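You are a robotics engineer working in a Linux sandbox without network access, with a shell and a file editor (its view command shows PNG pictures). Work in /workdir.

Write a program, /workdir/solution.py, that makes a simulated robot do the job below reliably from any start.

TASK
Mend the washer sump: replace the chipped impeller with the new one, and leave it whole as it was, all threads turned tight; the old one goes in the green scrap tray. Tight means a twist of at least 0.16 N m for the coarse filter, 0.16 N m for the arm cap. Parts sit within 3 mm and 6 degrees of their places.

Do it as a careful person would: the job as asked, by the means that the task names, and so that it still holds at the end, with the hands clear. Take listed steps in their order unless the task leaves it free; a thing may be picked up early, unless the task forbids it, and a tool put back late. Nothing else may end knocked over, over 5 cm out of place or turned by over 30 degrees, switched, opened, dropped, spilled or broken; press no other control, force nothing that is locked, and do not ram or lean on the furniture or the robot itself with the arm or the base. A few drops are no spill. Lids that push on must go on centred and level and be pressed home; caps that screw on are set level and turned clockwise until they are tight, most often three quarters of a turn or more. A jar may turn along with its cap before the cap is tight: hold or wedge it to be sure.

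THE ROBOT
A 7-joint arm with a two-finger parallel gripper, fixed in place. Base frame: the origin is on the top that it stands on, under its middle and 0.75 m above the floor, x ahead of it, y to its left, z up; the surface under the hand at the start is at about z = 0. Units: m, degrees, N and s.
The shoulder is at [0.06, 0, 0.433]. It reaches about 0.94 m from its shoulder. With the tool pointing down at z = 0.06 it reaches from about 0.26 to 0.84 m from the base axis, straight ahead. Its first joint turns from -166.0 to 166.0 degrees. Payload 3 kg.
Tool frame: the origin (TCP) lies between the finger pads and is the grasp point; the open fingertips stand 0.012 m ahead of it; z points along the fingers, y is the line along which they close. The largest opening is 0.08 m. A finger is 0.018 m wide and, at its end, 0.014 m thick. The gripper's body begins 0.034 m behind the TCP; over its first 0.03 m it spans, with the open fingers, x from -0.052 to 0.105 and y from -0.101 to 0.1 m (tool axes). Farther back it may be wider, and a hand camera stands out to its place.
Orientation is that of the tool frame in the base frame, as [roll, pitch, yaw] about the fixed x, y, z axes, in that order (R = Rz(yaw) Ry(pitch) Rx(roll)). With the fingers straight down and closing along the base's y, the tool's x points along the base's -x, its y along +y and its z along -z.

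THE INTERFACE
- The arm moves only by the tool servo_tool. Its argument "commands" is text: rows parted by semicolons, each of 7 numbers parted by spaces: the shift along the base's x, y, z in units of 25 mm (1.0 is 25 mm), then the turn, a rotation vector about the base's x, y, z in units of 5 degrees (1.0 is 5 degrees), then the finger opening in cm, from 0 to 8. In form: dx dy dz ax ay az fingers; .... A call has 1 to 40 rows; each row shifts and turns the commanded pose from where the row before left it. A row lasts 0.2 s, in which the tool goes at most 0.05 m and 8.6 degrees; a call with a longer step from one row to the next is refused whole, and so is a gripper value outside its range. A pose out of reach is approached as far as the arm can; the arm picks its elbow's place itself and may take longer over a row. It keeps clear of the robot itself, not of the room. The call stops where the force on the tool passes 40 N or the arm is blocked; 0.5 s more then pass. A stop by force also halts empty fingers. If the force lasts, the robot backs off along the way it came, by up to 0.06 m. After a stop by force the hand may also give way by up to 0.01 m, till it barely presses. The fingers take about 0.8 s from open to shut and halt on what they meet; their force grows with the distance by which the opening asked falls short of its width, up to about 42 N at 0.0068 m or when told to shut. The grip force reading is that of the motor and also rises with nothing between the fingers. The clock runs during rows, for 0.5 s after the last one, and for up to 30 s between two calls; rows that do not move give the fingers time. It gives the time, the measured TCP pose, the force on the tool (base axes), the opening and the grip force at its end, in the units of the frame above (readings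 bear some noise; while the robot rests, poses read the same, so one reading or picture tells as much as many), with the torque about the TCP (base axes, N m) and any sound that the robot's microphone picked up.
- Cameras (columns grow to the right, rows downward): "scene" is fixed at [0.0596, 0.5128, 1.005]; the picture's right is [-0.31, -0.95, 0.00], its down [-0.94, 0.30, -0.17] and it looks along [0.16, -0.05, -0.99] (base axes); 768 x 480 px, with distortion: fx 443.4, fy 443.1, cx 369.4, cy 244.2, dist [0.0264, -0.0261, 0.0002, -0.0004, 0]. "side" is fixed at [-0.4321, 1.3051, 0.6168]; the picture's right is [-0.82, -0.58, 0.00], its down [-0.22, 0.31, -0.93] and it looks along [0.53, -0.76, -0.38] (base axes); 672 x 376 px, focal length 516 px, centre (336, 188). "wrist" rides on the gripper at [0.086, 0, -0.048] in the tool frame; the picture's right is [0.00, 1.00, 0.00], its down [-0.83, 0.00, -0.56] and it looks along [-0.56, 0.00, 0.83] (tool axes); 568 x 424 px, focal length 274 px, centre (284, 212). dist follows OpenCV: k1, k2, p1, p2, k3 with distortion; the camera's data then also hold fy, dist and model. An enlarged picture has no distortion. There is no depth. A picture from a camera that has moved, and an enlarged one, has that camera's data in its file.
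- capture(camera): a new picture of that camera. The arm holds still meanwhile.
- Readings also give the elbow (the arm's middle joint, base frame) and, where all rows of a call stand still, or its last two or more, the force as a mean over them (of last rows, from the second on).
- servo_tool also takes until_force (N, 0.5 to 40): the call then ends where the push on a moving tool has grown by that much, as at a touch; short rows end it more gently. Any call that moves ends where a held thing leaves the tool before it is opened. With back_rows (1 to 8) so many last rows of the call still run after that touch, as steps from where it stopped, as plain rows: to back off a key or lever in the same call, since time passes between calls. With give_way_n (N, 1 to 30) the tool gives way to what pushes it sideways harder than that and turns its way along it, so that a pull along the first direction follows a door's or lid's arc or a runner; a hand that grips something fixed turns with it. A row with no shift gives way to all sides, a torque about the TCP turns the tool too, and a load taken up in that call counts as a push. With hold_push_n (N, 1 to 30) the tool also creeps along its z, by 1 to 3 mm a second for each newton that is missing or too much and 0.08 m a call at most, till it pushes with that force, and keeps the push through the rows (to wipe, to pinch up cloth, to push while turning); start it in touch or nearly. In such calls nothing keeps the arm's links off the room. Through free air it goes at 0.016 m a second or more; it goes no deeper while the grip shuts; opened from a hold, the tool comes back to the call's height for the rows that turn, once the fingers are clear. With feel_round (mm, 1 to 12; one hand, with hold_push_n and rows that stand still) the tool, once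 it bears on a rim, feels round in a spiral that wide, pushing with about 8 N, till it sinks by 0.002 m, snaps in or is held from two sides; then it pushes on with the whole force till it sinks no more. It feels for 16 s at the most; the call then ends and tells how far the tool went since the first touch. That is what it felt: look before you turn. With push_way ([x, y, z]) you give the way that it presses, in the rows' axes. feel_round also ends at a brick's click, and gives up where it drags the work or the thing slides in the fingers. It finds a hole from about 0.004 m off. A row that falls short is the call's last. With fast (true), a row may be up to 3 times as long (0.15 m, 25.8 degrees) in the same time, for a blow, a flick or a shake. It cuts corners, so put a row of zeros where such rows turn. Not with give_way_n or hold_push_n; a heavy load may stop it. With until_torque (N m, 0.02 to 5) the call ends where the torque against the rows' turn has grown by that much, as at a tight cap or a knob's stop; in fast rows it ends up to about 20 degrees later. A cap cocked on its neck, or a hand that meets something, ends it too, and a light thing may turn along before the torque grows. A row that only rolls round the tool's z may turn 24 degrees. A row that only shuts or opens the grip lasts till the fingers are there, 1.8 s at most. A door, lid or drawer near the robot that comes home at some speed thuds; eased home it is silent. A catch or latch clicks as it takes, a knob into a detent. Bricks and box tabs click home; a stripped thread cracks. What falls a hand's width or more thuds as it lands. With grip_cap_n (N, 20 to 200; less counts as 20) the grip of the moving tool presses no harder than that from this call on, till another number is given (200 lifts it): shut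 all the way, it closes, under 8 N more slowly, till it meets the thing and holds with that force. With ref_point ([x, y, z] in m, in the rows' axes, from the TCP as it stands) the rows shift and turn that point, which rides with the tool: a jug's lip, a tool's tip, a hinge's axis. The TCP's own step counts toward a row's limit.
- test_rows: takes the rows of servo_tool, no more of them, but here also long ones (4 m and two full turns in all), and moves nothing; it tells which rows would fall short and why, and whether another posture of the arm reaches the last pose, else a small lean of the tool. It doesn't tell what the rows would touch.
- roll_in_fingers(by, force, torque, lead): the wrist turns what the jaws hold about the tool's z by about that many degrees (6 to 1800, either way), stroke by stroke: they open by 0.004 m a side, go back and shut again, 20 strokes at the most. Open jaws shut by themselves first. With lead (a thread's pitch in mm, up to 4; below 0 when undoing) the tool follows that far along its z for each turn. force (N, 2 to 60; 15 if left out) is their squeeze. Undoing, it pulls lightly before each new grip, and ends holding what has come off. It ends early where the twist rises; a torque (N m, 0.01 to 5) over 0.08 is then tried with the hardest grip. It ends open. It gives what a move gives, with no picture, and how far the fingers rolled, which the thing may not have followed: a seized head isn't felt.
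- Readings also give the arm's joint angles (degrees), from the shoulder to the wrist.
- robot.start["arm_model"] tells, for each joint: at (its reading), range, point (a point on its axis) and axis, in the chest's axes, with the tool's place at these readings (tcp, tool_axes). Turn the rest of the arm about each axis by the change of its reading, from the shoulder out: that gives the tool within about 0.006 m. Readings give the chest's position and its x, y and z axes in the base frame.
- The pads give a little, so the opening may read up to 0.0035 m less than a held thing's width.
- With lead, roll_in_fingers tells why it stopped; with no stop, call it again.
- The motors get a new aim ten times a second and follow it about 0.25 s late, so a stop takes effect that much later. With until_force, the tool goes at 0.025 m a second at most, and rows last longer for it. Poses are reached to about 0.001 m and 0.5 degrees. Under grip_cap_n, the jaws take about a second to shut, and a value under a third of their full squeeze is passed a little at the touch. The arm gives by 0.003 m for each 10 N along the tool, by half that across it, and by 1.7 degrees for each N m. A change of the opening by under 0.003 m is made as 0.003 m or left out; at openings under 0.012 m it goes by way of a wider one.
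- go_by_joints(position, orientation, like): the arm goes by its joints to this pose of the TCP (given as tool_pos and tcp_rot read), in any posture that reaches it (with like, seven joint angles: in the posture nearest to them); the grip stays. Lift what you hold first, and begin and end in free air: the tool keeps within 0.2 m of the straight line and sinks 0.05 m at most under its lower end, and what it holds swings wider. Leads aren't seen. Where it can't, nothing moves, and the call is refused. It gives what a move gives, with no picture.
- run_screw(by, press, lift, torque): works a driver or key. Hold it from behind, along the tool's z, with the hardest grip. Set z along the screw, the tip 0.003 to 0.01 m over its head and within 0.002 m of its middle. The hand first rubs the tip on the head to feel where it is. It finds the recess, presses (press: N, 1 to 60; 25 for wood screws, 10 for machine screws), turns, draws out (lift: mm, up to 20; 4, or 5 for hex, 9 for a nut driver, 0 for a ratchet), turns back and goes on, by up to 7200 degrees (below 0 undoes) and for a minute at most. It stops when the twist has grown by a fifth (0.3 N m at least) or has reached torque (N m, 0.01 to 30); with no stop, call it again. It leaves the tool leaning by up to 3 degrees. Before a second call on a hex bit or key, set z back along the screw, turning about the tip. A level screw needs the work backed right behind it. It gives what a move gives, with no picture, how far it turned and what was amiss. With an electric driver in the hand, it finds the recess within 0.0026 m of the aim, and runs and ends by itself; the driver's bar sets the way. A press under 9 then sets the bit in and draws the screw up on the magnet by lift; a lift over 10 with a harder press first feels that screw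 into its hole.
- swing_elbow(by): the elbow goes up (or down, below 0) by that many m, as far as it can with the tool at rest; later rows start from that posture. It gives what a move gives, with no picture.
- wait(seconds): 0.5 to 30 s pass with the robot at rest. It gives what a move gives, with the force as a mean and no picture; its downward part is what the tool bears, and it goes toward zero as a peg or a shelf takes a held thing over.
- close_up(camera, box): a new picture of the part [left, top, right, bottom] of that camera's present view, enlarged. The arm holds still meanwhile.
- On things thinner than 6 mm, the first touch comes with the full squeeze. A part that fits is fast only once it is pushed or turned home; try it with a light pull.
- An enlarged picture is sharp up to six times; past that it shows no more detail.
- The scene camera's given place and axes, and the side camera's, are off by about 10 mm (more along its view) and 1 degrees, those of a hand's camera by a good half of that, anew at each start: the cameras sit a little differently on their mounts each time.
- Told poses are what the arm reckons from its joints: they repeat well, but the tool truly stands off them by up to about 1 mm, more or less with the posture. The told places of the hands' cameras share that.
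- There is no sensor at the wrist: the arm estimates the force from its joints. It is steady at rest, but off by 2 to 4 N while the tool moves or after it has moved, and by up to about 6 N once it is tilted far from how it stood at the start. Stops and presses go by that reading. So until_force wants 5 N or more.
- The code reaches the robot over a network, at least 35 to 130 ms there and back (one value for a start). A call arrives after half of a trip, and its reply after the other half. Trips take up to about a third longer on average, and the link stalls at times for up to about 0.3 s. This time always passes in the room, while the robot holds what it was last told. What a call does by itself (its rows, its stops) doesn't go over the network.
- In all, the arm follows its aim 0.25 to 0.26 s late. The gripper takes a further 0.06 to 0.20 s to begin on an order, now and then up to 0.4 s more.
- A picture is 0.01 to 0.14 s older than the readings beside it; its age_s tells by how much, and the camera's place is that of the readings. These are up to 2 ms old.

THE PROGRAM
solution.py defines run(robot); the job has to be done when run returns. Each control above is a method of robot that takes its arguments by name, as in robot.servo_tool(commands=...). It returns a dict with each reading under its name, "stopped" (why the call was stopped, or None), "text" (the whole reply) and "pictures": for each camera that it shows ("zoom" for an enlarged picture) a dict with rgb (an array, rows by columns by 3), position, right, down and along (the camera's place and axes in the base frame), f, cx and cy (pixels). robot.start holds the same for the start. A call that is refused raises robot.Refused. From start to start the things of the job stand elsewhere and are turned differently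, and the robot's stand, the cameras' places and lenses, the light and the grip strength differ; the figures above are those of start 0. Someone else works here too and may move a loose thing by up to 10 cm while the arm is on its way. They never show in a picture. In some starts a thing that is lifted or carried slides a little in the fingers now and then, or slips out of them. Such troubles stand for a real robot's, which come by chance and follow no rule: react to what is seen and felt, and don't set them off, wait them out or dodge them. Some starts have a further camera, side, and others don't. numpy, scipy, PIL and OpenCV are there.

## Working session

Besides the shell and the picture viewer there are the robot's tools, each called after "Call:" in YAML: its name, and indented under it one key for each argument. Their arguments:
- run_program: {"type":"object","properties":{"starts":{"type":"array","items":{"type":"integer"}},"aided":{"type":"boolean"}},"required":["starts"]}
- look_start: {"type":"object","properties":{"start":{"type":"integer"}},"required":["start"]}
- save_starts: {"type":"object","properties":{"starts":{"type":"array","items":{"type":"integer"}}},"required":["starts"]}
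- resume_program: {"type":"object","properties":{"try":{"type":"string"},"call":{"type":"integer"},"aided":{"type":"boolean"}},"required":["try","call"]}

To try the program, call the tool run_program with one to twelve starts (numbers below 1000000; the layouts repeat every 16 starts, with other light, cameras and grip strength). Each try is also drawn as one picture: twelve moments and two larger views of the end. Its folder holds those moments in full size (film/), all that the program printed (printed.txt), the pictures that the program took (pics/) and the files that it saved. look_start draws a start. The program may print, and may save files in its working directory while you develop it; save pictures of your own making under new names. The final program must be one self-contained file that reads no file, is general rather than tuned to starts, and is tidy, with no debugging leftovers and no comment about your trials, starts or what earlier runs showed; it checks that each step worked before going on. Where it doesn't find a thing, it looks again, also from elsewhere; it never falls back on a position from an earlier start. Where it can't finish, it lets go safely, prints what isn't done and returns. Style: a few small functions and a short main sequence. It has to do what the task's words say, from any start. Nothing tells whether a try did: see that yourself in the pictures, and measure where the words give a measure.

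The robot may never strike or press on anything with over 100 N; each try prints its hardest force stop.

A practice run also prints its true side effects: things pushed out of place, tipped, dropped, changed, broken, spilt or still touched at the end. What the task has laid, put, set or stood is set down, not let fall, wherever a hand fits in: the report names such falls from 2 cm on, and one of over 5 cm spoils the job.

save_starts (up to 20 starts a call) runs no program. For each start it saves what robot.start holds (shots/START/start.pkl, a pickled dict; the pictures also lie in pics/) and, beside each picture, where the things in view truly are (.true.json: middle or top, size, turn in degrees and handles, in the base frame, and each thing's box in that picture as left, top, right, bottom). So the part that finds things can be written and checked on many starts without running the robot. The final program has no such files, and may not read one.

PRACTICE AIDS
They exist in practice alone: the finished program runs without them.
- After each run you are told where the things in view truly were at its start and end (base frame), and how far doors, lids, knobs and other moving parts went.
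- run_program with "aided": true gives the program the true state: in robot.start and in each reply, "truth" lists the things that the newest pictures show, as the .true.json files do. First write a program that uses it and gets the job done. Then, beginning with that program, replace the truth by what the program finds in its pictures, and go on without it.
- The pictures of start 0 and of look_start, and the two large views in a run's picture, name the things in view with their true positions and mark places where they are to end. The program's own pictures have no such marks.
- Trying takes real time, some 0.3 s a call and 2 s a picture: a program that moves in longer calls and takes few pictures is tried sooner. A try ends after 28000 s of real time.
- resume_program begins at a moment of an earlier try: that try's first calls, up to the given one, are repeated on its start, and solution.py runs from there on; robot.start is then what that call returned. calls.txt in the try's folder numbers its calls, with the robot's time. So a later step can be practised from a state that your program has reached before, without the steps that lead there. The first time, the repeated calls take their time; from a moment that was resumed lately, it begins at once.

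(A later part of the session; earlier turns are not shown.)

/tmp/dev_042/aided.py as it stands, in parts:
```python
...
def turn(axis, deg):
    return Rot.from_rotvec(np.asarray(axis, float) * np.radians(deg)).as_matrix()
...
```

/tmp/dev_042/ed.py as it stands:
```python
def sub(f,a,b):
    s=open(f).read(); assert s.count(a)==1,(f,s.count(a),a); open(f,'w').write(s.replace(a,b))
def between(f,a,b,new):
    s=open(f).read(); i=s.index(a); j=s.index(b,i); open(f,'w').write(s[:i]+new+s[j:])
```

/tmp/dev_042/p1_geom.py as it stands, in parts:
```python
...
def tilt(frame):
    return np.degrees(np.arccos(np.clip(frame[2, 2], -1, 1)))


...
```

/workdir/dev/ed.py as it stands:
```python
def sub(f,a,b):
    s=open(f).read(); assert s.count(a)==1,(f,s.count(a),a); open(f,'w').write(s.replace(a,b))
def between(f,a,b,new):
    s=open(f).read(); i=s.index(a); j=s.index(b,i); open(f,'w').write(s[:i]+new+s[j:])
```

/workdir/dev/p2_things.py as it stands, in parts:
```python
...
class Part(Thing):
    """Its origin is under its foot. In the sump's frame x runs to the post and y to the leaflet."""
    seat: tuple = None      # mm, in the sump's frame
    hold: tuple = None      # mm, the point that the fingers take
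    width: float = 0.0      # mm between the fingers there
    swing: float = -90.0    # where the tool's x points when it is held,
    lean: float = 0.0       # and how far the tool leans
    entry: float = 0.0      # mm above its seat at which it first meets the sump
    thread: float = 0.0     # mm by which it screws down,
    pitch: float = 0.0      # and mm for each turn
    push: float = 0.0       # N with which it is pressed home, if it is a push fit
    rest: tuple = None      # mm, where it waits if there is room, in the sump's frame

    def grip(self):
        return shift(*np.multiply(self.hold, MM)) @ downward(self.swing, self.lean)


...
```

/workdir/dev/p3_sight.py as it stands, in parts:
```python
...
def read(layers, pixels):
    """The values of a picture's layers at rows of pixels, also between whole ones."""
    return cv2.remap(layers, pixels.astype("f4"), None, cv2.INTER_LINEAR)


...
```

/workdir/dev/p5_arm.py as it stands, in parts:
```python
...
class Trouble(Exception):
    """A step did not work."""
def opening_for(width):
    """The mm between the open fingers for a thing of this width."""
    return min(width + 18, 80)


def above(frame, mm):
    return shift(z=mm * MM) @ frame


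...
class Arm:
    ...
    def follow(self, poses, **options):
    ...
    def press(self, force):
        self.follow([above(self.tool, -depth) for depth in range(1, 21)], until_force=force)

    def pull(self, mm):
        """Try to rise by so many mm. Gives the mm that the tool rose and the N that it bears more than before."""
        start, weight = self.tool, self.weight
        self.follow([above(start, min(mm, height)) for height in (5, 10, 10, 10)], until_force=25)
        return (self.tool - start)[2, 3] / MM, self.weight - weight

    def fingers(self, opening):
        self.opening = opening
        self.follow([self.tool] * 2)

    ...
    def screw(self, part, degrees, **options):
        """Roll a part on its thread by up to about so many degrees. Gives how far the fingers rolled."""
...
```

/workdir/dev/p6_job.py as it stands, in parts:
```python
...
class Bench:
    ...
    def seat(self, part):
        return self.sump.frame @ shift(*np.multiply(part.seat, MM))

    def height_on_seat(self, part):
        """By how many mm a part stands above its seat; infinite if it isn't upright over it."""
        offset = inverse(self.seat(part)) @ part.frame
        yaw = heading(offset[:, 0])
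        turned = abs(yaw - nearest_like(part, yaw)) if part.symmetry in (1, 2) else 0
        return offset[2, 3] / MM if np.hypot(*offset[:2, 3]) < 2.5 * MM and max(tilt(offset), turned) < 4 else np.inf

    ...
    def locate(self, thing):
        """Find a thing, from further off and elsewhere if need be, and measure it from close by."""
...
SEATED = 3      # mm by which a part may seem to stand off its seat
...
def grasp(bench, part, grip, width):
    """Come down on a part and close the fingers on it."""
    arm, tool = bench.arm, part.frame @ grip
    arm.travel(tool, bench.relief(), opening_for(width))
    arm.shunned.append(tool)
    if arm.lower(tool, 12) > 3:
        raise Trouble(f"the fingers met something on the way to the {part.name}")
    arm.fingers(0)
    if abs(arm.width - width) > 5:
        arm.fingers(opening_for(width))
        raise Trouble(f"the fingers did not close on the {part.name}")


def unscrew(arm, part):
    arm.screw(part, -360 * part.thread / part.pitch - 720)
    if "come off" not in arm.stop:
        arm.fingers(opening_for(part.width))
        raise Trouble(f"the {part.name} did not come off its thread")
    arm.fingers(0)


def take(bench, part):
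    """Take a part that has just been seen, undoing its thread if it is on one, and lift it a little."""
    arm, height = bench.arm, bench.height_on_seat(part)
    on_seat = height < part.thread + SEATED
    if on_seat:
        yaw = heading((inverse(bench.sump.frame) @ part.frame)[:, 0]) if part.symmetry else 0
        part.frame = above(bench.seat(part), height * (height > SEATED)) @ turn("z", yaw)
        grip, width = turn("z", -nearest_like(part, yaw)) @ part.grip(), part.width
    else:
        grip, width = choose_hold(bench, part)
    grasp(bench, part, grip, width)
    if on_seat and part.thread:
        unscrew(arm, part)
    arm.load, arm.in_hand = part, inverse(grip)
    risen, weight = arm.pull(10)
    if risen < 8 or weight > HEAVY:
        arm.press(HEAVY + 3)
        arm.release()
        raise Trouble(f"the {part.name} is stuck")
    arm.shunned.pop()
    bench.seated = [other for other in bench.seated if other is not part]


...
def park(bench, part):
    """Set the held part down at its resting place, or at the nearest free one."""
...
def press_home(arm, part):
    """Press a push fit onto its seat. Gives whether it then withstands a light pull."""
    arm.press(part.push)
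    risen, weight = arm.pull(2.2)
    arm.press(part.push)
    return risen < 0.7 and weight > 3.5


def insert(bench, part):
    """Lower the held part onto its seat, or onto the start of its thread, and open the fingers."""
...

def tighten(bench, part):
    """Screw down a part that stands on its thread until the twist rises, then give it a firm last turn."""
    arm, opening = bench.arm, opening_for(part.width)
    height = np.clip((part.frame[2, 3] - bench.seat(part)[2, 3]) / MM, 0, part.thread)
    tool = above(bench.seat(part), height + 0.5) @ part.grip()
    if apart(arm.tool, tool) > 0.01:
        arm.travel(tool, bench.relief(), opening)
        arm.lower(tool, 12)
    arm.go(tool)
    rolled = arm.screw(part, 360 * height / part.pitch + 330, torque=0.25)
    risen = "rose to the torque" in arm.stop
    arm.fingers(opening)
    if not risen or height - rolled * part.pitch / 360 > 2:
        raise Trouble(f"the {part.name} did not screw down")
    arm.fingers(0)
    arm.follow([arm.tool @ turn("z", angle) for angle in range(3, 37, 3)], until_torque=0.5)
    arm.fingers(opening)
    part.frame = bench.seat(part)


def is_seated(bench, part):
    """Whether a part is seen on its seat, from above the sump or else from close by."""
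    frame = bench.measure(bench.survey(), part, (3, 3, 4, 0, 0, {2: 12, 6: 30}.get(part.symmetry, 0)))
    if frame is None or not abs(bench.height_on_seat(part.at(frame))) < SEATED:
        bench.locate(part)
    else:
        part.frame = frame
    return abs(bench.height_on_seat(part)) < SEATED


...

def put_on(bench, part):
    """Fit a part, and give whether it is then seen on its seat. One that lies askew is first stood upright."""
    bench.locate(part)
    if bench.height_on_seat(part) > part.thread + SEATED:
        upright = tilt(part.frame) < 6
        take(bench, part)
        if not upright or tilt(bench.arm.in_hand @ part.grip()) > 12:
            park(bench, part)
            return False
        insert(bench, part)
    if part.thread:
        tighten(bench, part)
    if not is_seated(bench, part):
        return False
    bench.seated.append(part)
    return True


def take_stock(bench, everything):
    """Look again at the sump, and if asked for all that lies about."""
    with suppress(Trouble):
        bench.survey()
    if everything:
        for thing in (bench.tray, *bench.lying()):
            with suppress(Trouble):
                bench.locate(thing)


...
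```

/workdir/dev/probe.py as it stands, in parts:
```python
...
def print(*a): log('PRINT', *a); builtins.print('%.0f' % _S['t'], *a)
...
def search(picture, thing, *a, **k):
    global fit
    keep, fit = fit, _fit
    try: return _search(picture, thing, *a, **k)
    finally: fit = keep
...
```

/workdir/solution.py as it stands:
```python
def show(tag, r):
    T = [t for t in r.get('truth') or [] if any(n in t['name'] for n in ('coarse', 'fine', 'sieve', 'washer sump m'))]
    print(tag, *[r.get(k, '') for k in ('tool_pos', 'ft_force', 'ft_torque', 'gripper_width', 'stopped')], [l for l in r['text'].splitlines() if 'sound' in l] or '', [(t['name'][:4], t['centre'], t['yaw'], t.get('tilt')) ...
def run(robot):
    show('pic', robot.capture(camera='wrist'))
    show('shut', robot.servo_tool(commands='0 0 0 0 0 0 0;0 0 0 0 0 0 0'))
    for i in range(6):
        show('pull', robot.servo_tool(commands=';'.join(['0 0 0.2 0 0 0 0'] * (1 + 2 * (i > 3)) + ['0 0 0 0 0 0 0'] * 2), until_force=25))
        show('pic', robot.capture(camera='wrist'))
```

```bash
cd /workdir/dev && python3 - <<'E'
from ed import *
between('p6_job.py','''def unscrew(arm, part):''','''def take(bench''','''def is_fast(arm):
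    """Whether what the fingers hold withstands a light pull."""
    risen, weight = arm.pull(2.2)
    return risen < 0.7 and weight > 3.5


''')
sub('p6_job.py','''    if on_seat and part.thread:
        unscrew(arm, part)
''','''    if on_seat and part.thread and (height < part.thread - 2 or is_fast(arm)):
        arm.screw(part, -360 * part.thread / part.pitch - 720)
        arm.fingers(0)
''')
sub('p6_job.py','''    risen, weight = arm.pull(2.2)
    arm.press(part.push)
    return risen < 0.7 and weight > 3.5
''','''    home = is_fast(arm)
    arm.press(part.push)
    return home
''')
between('p6_job.py','''def tighten(bench, part):''','''    arm.fingers(0)
    arm.follow([arm.tool @ turn''','''def tighten(bench, part):
    """Screw down the part between the open fingers until the twist rises, then give it a firm last turn."""
    arm, opening = bench.arm, opening_for(part.width)
    arm.go(above(bench.seat(part), part.thread + 0.5) @ part.grip())
    rolled = arm.screw(part, 360 * part.thread / part.pitch + 330, torque=0.25)
    risen = "rose to the torque" in arm.stop
    arm.fingers(opening)
    if not risen or part.thread - rolled * part.pitch / 360 > 2:
        raise Trouble(f"the {part.name} did not screw down")
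''')
between('p6_job.py','''def put_on(bench, part):''','''def take_stock''','''def put_on(bench, part):
    """Fit a part, and give whether it is then seen on its seat."""
    bench.locate(part)
    if not part.fitted or bench.height_on_seat(part) > SEATED:
        mount(bench, part)
    if part.fitted and is_seated(bench, part):
        bench.seated.append(part)
    return part in bench.seated


''')
sub('p6_job.py','''def is_seated(bench, part):''','''def mount(bench, part):
    """Bring a part that has just been seen to its seat and fasten it. One that lies askew is only stood upright."""
    part.fitted, upright = False, tilt(part.frame) < 6
    take(bench, part)
    if not upright or tilt(bench.arm.in_hand @ part.grip()) > 12:
        park(bench, part)
        return
    insert(bench, part)
    if part.thread:
        tighten(bench, part)
    part.fitted = True


def is_seated(bench, part):''')
sub('p2_things.py','''    rest: tuple = None      # mm, where it waits if there is room, in the sump's frame
''','''    rest: tuple = None      # mm, where it waits if there is room, in the sump's frame
    fitted: bool = False    # the last attempt to fit it ran to its end
''')
E
for s in 326 335; do grep -B14 -A12 "no room to take the chipped" ../runs/044_start$s/log.txt | grep "truth chip\|search\|fit chip\|PRINT\|choose" | cut -c1-170; echo; done;  grep -A60 "DROPPED flat" ../runs/044_start323/log.txt | head -3; grep -B16 -A3 "flat sieve is stuck" ../runs/044_start323/log.txt | cut -c1-170;  grep -B9 "not close on the flat" ../runs/044_start323/log.txt | cut -c1-170
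```

```text
 551.6 c254      = search chipped impeller(-71.5 -0.8 90.2 y5.1 t0.2) -> (-68.1 -6.8 33.2 y-235.5 t11.2) [17.0s]  
 571.1 c257      = search chipped impeller(-68.1 -6.8 33.2 y-235.5 t11.2) -> (-72.4 -1.0 20.3 y-240.5 t0.8) [17.2s]  
 571.1 c257      = fit chipped impeller(-72.4 -1.0 20.3 y-240.5 t0.0) -> q0.28 n137 (-72.5 -1.0 19.9 y-240.3 t0.0)   
 590.7 c260      = fit chipped impeller(-72.5 -1.0 19.9 y-240.3 t0.0) -> q0.18 n148 (-72.5 -1.1 19.9 y-239.2 t0.0)   
 590.7 c260      = search chipped impeller(-72.5 -1.0 19.9 y-240.3 t0.0) -> (-70.6 0.4 18.7 y-244.8 t6.1) [18.2s]  
 590.7 c260      = fit chipped impeller(-70.6 0.4 18.7 y-244.8 t6.1) -> q0.23 n141 (-70.9 -0.4 19.5 y-243.3 t4.8)   
 590.7 c260  PRINT Trying again: there is no room to take the chipped impeller
 619.7 c270      = fit chipped impeller(-70.9 -0.4 19.5 y-243.3 t0.0) -> q0.30 n141 (-72.5 -0.8 19.3 y-240.3 t0.0)   

 713.3 c296      = search chipped impeller(-71.3 -0.4 102.1 y-0.1 t0.1) -> (-69.2 -5.6 32.2 y-232.2 t7.7) [17.0s]  
 732.8 c299      = search chipped impeller(-69.2 -5.6 32.2 y-232.2 t7.7) -> (-71.0 0.6 19.5 y2.0 t1.1) [17.7s]  
 732.8 c299      = fit chipped impeller(-71.0 0.6 19.5 y2.0 t0.0) -> q0.30 n136 (-71.1 0.5 19.2 y2.2 t0.0)   
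 753.0 c302      = fit chipped impeller(-71.1 0.5 19.2 y2.2 t0.0) -> q0.22 n152 (-71.4 0.8 18.8 y2.2 t0.0)   
 753.0 c302      = search chipped impeller(-71.1 0.5 19.2 y2.2 t0.0) -> (-68.5 2.8 19.3 y-125.7 t9.3) [17.7s]  
 753.0 c302      = fit chipped impeller(-68.5 2.8 19.3 y-125.7 t9.3) -> q0.31 n96 (-70.1 3.5 16.7 y-123.3 t6.9)   
 753.0 c302  PRINT Trying again: there is no room to take the chipped impeller
 782.0 c312      = search chipped impeller(-70.1 3.5 16.7 y-123.3 t6.9) -> (-70.9 1.6 18.1 y2.2 t0.8) [17.6s]  

 637.4 c315  PIC 52 wrist (0.2 -20.1 199.1 y-270.0 t179.8) [-20.9, 4.6, 24.3, 156.6, -5.7, 19.0, 53.6]
 637.4 c315  MOVED flat sieve [309.  91.  23.] [306.  20.  23.] yaw 0 last seen 617.5
 637.4 c315     truth flat sieve [306.4  19.8  23.2] yaw 90 tilt 0
 637.4 c315  = fit sump(-0.0 -0.7 0.0 y0.2 t0.0) -> q0.30 n1012 (0.1 -0.8 -0.0 y0.2 t0.0)   
 637.4 c315  > put_on flat sieve(309.2 90.1 12.1 y89.8 t0.1)
 637.4 c315    > locate flat sieve(309.2 90.1 12.1 y89.8 t0.1)
 641.7 c318      PIC 53 wrist (352.0 90.2 184.2 y-180.1 t179.7) [-59.3, 4.2, 6.4, 161.2, -2.6, 14.4, -95.4]
 641.7 c318      = sieve_view  -> n1092 (306.4 19.5 11.8 y89.9 t0.1)   
 645.8 c321      PIC 54 wrist (306.2 62.6 184.3 y-89.9 t179.9) [-59.4, 0.7, 13.8, 166.4, -1.0, 12.8, -179.8]
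 645.8 c321      = sieve_view  -> n800 (306.3 19.3 12.3 y89.9 t0.1)   
 645.8 c321    < locate -> True   
 645.8 c321    > take flat sieve(306.3 19.3 12.3 y89.9 t0.1)
 645.8 c321      = choose_hold flat sieve(306.3 19.3 12.3 y89.9 t0.1) -> [(328.6 -338.0 20.2 y-45.1 t172.0) 14]   
 652.9 c324      = lower (281.3 19.4 33.3 y-90.1 t172.1) 12 -> 1.18   
 655.4 c326      = pull 10 -> [8.40 16.60]   z 43.7
 659.1 c327      = press 12 -> None  stopped in row 16: the force on the tool changed b z 35.4
 660.3 c328  PRINT Trying again: the flat sieve is stuck
 660.3 c328  > let_go 
 663.0 c329  < let_go -> None   
 668.9 c332  PIC 55 wrist (0.6 -20.2 198.7 y-269.8 t179.6) [29.0, 4.6, -23.1, 156.6, 4.4, 19.2, 46.4]
 612.9 c303  MOVED (belief) arm cap (-340.3 -269.6 0.6 y-225.2 t0.0) (-357.4 -221.3 0.6 y-252.1 t0.0)
 612.9 c303  > put_on flat sieve(309.2 90.2 12.2 y89.9 t0.0)
 612.9 c303    > locate flat sieve(309.2 90.2 12.2 y89.9 t0.0)
 617.5 c306      PIC 51 wrist (351.6 90.2 184.4 y-180.3 t179.9) [-20.5, 4.8, -29.5, 161.0, 9.5, 14.9, -103.9]
 617.5 c306      = sieve_view  -> n1022 (309.2 90.1 12.1 y89.8 t0.1)   
 617.5 c306    < locate -> True   
 617.5 c306    > take flat sieve(309.2 90.1 12.1 y89.8 t0.1)
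 617.5 c306      = choose_hold flat sieve(309.2 90.1 12.1 y89.8 t0.1) -> [(328.6 -338.0 20.2 y-45.1 t172.0) 14]   
 626.1 c309      = lower (284.2 90.2 33.1 y-90.2 t171.9) 12 -> -0.59   
 628.8 c311  PRINT Trying again: the fingers did not close on the flat sieve
```

```bash
cd /workdir/dev && awk '$1>1120 && $1<1480' ../runs/044_start335/log.txt | grep "truth fine\|search\|PRINT\|choose\|DROP\|SHORT\|STOP\|set_down\|in hand" | cut -c1-200
```

```text
1127.9 c511      DROPPED fine filter tool [ -90. -270.   75.]
1132.3 c512  PRINT Trying again: the fine filter slipped out of the fingers
1138.4 c517     truth fine filter [ -91.3 -269.2   27. ] yaw -1 tilt 0
1142.4 c520      = search fine filter(-90.2 -269.7 54.2 y0.3 t0.1) -> (-92.0 -270.0 1.0 y89.8 t0.1) [8.3s]  
1153.5 c523      = choose_hold fine filter(-91.7 -269.7 0.6 y89.8 t0.0) -> [(346.5 -321.0 59.0 y89.8 t180.0) 58]   
1164.4 c531      STOP servo_tool stopped in row 4: the held thing left the tool; the commanded pose is now the measured one [76.3, 27.5, 1.7, 146.4, -8.0, 6.4, 85.6]
1164.4 c531  PRINT Trying again: the fine filter slipped out of the fingers
1170.3 c536     truth fine filter [ -64.6 -327.3   24. ] yaw -117 tilt 84
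1173.7 c539      = search fine filter(-74.5 -181.8 32.1 y90.0 t0.2) -> (-80.6 -315.3 28.3 y-23.6 t84.5) [8.6s]  
1184.8 c542      = search fine filter(-80.6 -315.3 28.3 y-23.6 t84.5) -> (-90.2 -317.6 25.7 y-23.6 t85.2) [5.2s]  
1192.5 c545      = search fine filter(-90.2 -317.5 25.7 y-23.6 t85.2) -> (-91.2 -317.4 24.4 y-22.8 t85.9) [5.9s]  
1192.5 c545      = choose_hold fine filter(-91.2 -317.3 24.3 y-22.8 t85.9) -> [(346.5 -321.0 50.7 y-105.2 t120.0) 58]   
1192.5 c546      SHORT row 6, 7, 8 (row 6: joint 6 at its end (1 is at the shoulder); short by 0.002 m and 4.0 degrees; another posture of the arm reaches the last pose)
1204.0 c548      STOP go_by_joints None [109.7, -33.0, -13.4, 168.6, -32.5, 16.3, 62.7]
1204.0 c549      SHORT row 12, 13, 14, 15, 16 (row 12: joint 3, 6 at its end (1 is at the shoulder); short by 0.022 m and 1.0 degrees; another posture of the arm reaches the last pose)
1204.0 c549  PRINT Trying again: a pose is out of reach
1228.3 c571    = search fine filter(-91.2 -317.3 24.3 y-22.8 t85.9) -> (-90.4 -316.6 24.3 y-24.6 t83.2) [4.9s]  
1241.0 c577      = search fine filter(-90.4 -316.6 24.3 y-24.6 t83.2) -> (-90.3 -316.8 24.1 y-24.6 t83.2) [6.1s]  
1241.0 c577      = choose_hold fine filter(-90.4 -316.8 24.2 y-24.6 t83.3) -> [(346.5 -321.0 50.7 y-90.2 t130.0) 58]   
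1241.0 c578      SHORT row 5, 6, 7, 8, 9, 10, 11, 12 (row 5: the arm would meet the robot's body; short by 0.001 m and 4.0 degrees; another posture of the arm reaches the last pose)
1253.1 c580      STOP go_by_joints None [93.8, -32.3, 9.9, 166.1, -38.1, 22.8, 70.2]
1253.1 c581      SHORT row 8, 9, 10, 11, 12, 13, 14, 15, 16 (row 8: the arm would meet the robot's body; short by 0.017 m and 0.0 degrees; another posture of the arm reaches the last pose)
1253.1 c581  PRINT Trying again: a pose is out of reach
1261.8 c588      = search fine filter(-90.4 -316.8 24.2 y-24.6 t83.3) -> (-90.5 -316.5 24.2 y-24.8 t83.3) [5.3s]  
1261.8 c588      = choose_hold fine filter(-90.5 -316.7 24.2 y-24.8 t83.3) -> [(346.4 -324.1 53.2 y89.8 t130.0) 58]   
1283.7 c594      SHORT row 31, 32 (row 31: joint 2, 7 at its end (1 is at the shoulder); short by 0.001 m and 4.0 degrees; no clear posture reaches the last pose from here; it does with the tool turne
1285.2 c595      STOP servo_tool stopped in row 4: the held thing left the tool; the commanded pose is now the measured one [91.1, 21.3, 10.2, 148.5, -131.4, 27.6, -16.2]
1285.2 c595  PRINT Trying again: the fine filter slipped out of the fingers
1296.3 c600     truth fine filter [-100.5 -305.1   27. ] yaw -150 tilt 0
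1300.6 c603      = search fine filter(-89.6 -317.1 106.2 y-24.4 t83.2) -> (-101.5 -306.8 1.1 y-209.5 t0.3) [8.7s]  
1312.1 c606      = choose_hold fine filter(-101.2 -305.8 0.3 y-209.5 t0.0) -> [(346.5 -321.0 59.0 y29.8 t180.0) 58]   
1325.6 c615         truth fine filter [  4.6 -36.6 114. ] yaw -151 tilt 0
1325.6 c615      in hand True [-0.2 -0.   0.6] [ 0.  0. -0.]
1337.3 c623         truth fine filter [  4.6 -35.6  51. ] yaw -150 tilt 0
1341.3 c626      = choose_hold coarse filter(-190.3 -269.8 -0.5 y-0.1 t0.0) -> [(346.5 -321.0 70.0 y-180.2 t180.0) 52]   
1354.2 c635      in hand True [-0.5  0.1 -0.8] [-0. -0. -0.]
1411.2 c647      STOP roll_in_fingers the twist at the wrist rose to the torque asked for [39.7, 26.8, 9.6, 148.0, -35.3, 6.9, 13.6]
1416.2 c650      STOP servo_tool stopped in row 4: the torque grew by the amount asked; the commanded pose is now the measured one [41.6, 26.7, 8.3, 148.3, -32.6, 6.3, 19.1]
1425.9 c658      = search bearing ring(-192.5 -302.3 0.3 y-258.0 t0.0) -> (-270.4 -271.3 -0.1 y-90.1 t0.6) [6.6s]  
1435.0 c661      = choose_hold bearing ring(-270.3 -271.4 0.0 y-90.1 t0.0) -> [(346.5 -321.0 21.0 y-60.2 t180.0) 38]   
1451.0 c670      in hand True [-0.2  0.1  1.3] [ 0. -0. -0.]
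1467.8 c681      = choose_hold spray arm(-199.5 -370.4 -0.1 y-180.2 t0.0) -> [(346.5 -321.0 13.0 y89.8 t180.0) 48]   
```

```bash
cd /workdir/dev && python3 - <<'E'
import re,glob
n=0
for f in sorted(glob.glob('../runs/0[234]*/log.txt')):
    L=open(f).read().splitlines(); n+=1
    for k,l in enumerate(L):
        if 'slipped out' in l and 'PRINT' in l and not any('DROPPED' in x for x in L[max(0,k-3):k]):
            ctx=[x for x in L[:k] if re.search(r'> (insert|park|take|scrap) ',x)][-1]
            row=re.search(r'row (\d+)',L[k-1])
            print(f[8:20],l.split('the ')[1].split(' slipped')[0],'|',ctx.split('> ')[1].split()[0],'row',row and row[1], '%.1fs after'%(float(l.split()[0])-float(ctx.split()[0])))
print(n)
E
grep -h "slipped" ../runs/025*/printed.txt ../runs/042*/printed.txt; grep -h "in hand True" ../runs/0{36,38,41,43,44}*/log.txt | python3 -c "
import sys,re,numpy as np
A=np.array([[float(x) for x in re.search(r'\[(.*?)\]',l)[1].split()] for l in sys.stdin]); print(len(A),A.std(0)); print(A[np.abs(A).max(1)>2.2].tolist())"
```

```text
022_start2/l bearing ring | insert row 7 2.7s after
036_start109 fine filter | take row 4 8.5s after
036_start109 fine filter | insert row 5 2.3s after
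036_start112 fine filter | park row 3 1.7s after
036_start202 spray arm | insert row 5 2.4s after
038_start214 coarse filter | park row 28 7.4s after
038_start216 coarse filter | park row 39 9.8s after
038_start216 flat sieve | insert row 4 1.5s after
041_start217 chipped impeller | take row 4 11.9s after
041_start241 fine filter | park row 1 2.2s after
041_start241 flat sieve | park row 21 11.6s after
041_start241 coarse filter | insert row 7 2.9s after
043_start308 flat sieve | park row 40 15.3s after
044_start323 bearing ring | insert row 5 9.5s after
044_start325 fine filter | insert row 4 2.2s after
044_start335 flat sieve | insert row 3 1.4s after
044_start335 fine filter | insert row 4 2.4s after
044_start335 fine filter | park row 4 1.5s after
65
Trying again: the pump cover slipped out of the fingers
Trying again: the coarse filter slipped out of the fingers
Trying again: the fine filter slipped out of the fingers
Trying again: the bearing ring slipped out of the fingers
604 [0.76235354 0.39342525 1.13023828]
[[0.0, -0.2, 3.9], [-1.1, -0.2, 6.4], [0.8, -0.1, 4.2], [0.1, -0.2, 9.3], [-4.1, -0.4, 2.8], [-4.5, 0.3, 0.9], [-3.8, -0.1, 1.9], [-2.1, 0.9, 2.7], [0.5, -0.3, -2.3], [1.0, -0.5, -2.4], [-0.3, -0.9, 3.4], [1.7, -1.5, 3.0], [-5.0, -0.3, 4.2], [-0.2, 0.4, 3.1], [-3.5, 1.8, -2.0], [-1.4, -0.3, 2.8], [-0.0, -0.3, 4.9], [-0.6, 0.9, 3.8], [-0.0, 0.5, 4.4], [-1.3, 0.7, 7.8], [-0.3, 0.9, 4.3], [-2.9, 0.1, 10.8], [0.2, 0.8, 3.3], [-0.5, 0.1, 2.7]]
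```

```bash
cd /workdir/dev && ls && wc -l p*.py && awk 'length>120' p[1-6]_*.py p3[bc]*.py; cat build.py
```

```text
aided.py
arm.py
base.py
build.py
cal.py
cal2.py
cal3.npy
cal3.py
collect.py
corr3.npy
data.py
dims.py
dims1.py
dims2.py
dots.py
drop.py
drop2.py
ed.py
fake.py
latch.py
lg.sh
lib.py
m16.py
mont.py
p1_geom.py
p2_things.py
p3_sight.py
p3a.py
p3b_find.py
p3c_search.py
p4_room.py
p5_arm.py
p6_job.py
probe.py
rect.py
sol_023.py
sol_025.py
sol_036.py
sol_042.py
sum25.py
t1.py
t10.py
t11.py
t12.py
t13.py
t14.py
t15.py
t16.py
t17.py
t18.py
t19.py
t2.py
t20.py
t21.py
t22.py
t23.py
t24.py
t25.py
t26.py
t27.py
t3.py
t4.py
t5.py
t6.py
t7.py
t8.py
t9.py
v1.py
v2.py
x_head.py
  166 p1_geom.py
   97 p2_things.py
  177 p3_sight.py
   68 p3a.py
  103 p3b_find.py
   77 p3c_search.py
   53 p4_room.py
  221 p5_arm.py
  501 p6_job.py
   84 probe.py
 1547 total
import sys
parts=['p1_geom','p2_things','p3_sight','p3b_find','p4_room','p3c_search','p5_arm','p6_job']
if 'final' not in sys.argv: parts+=['probe']+[a for a in sys.argv[1:]]
open('/workdir/solution.py','w').write(''.join(open(f'/workdir/dev/{p}.py').read() for p in parts))
```

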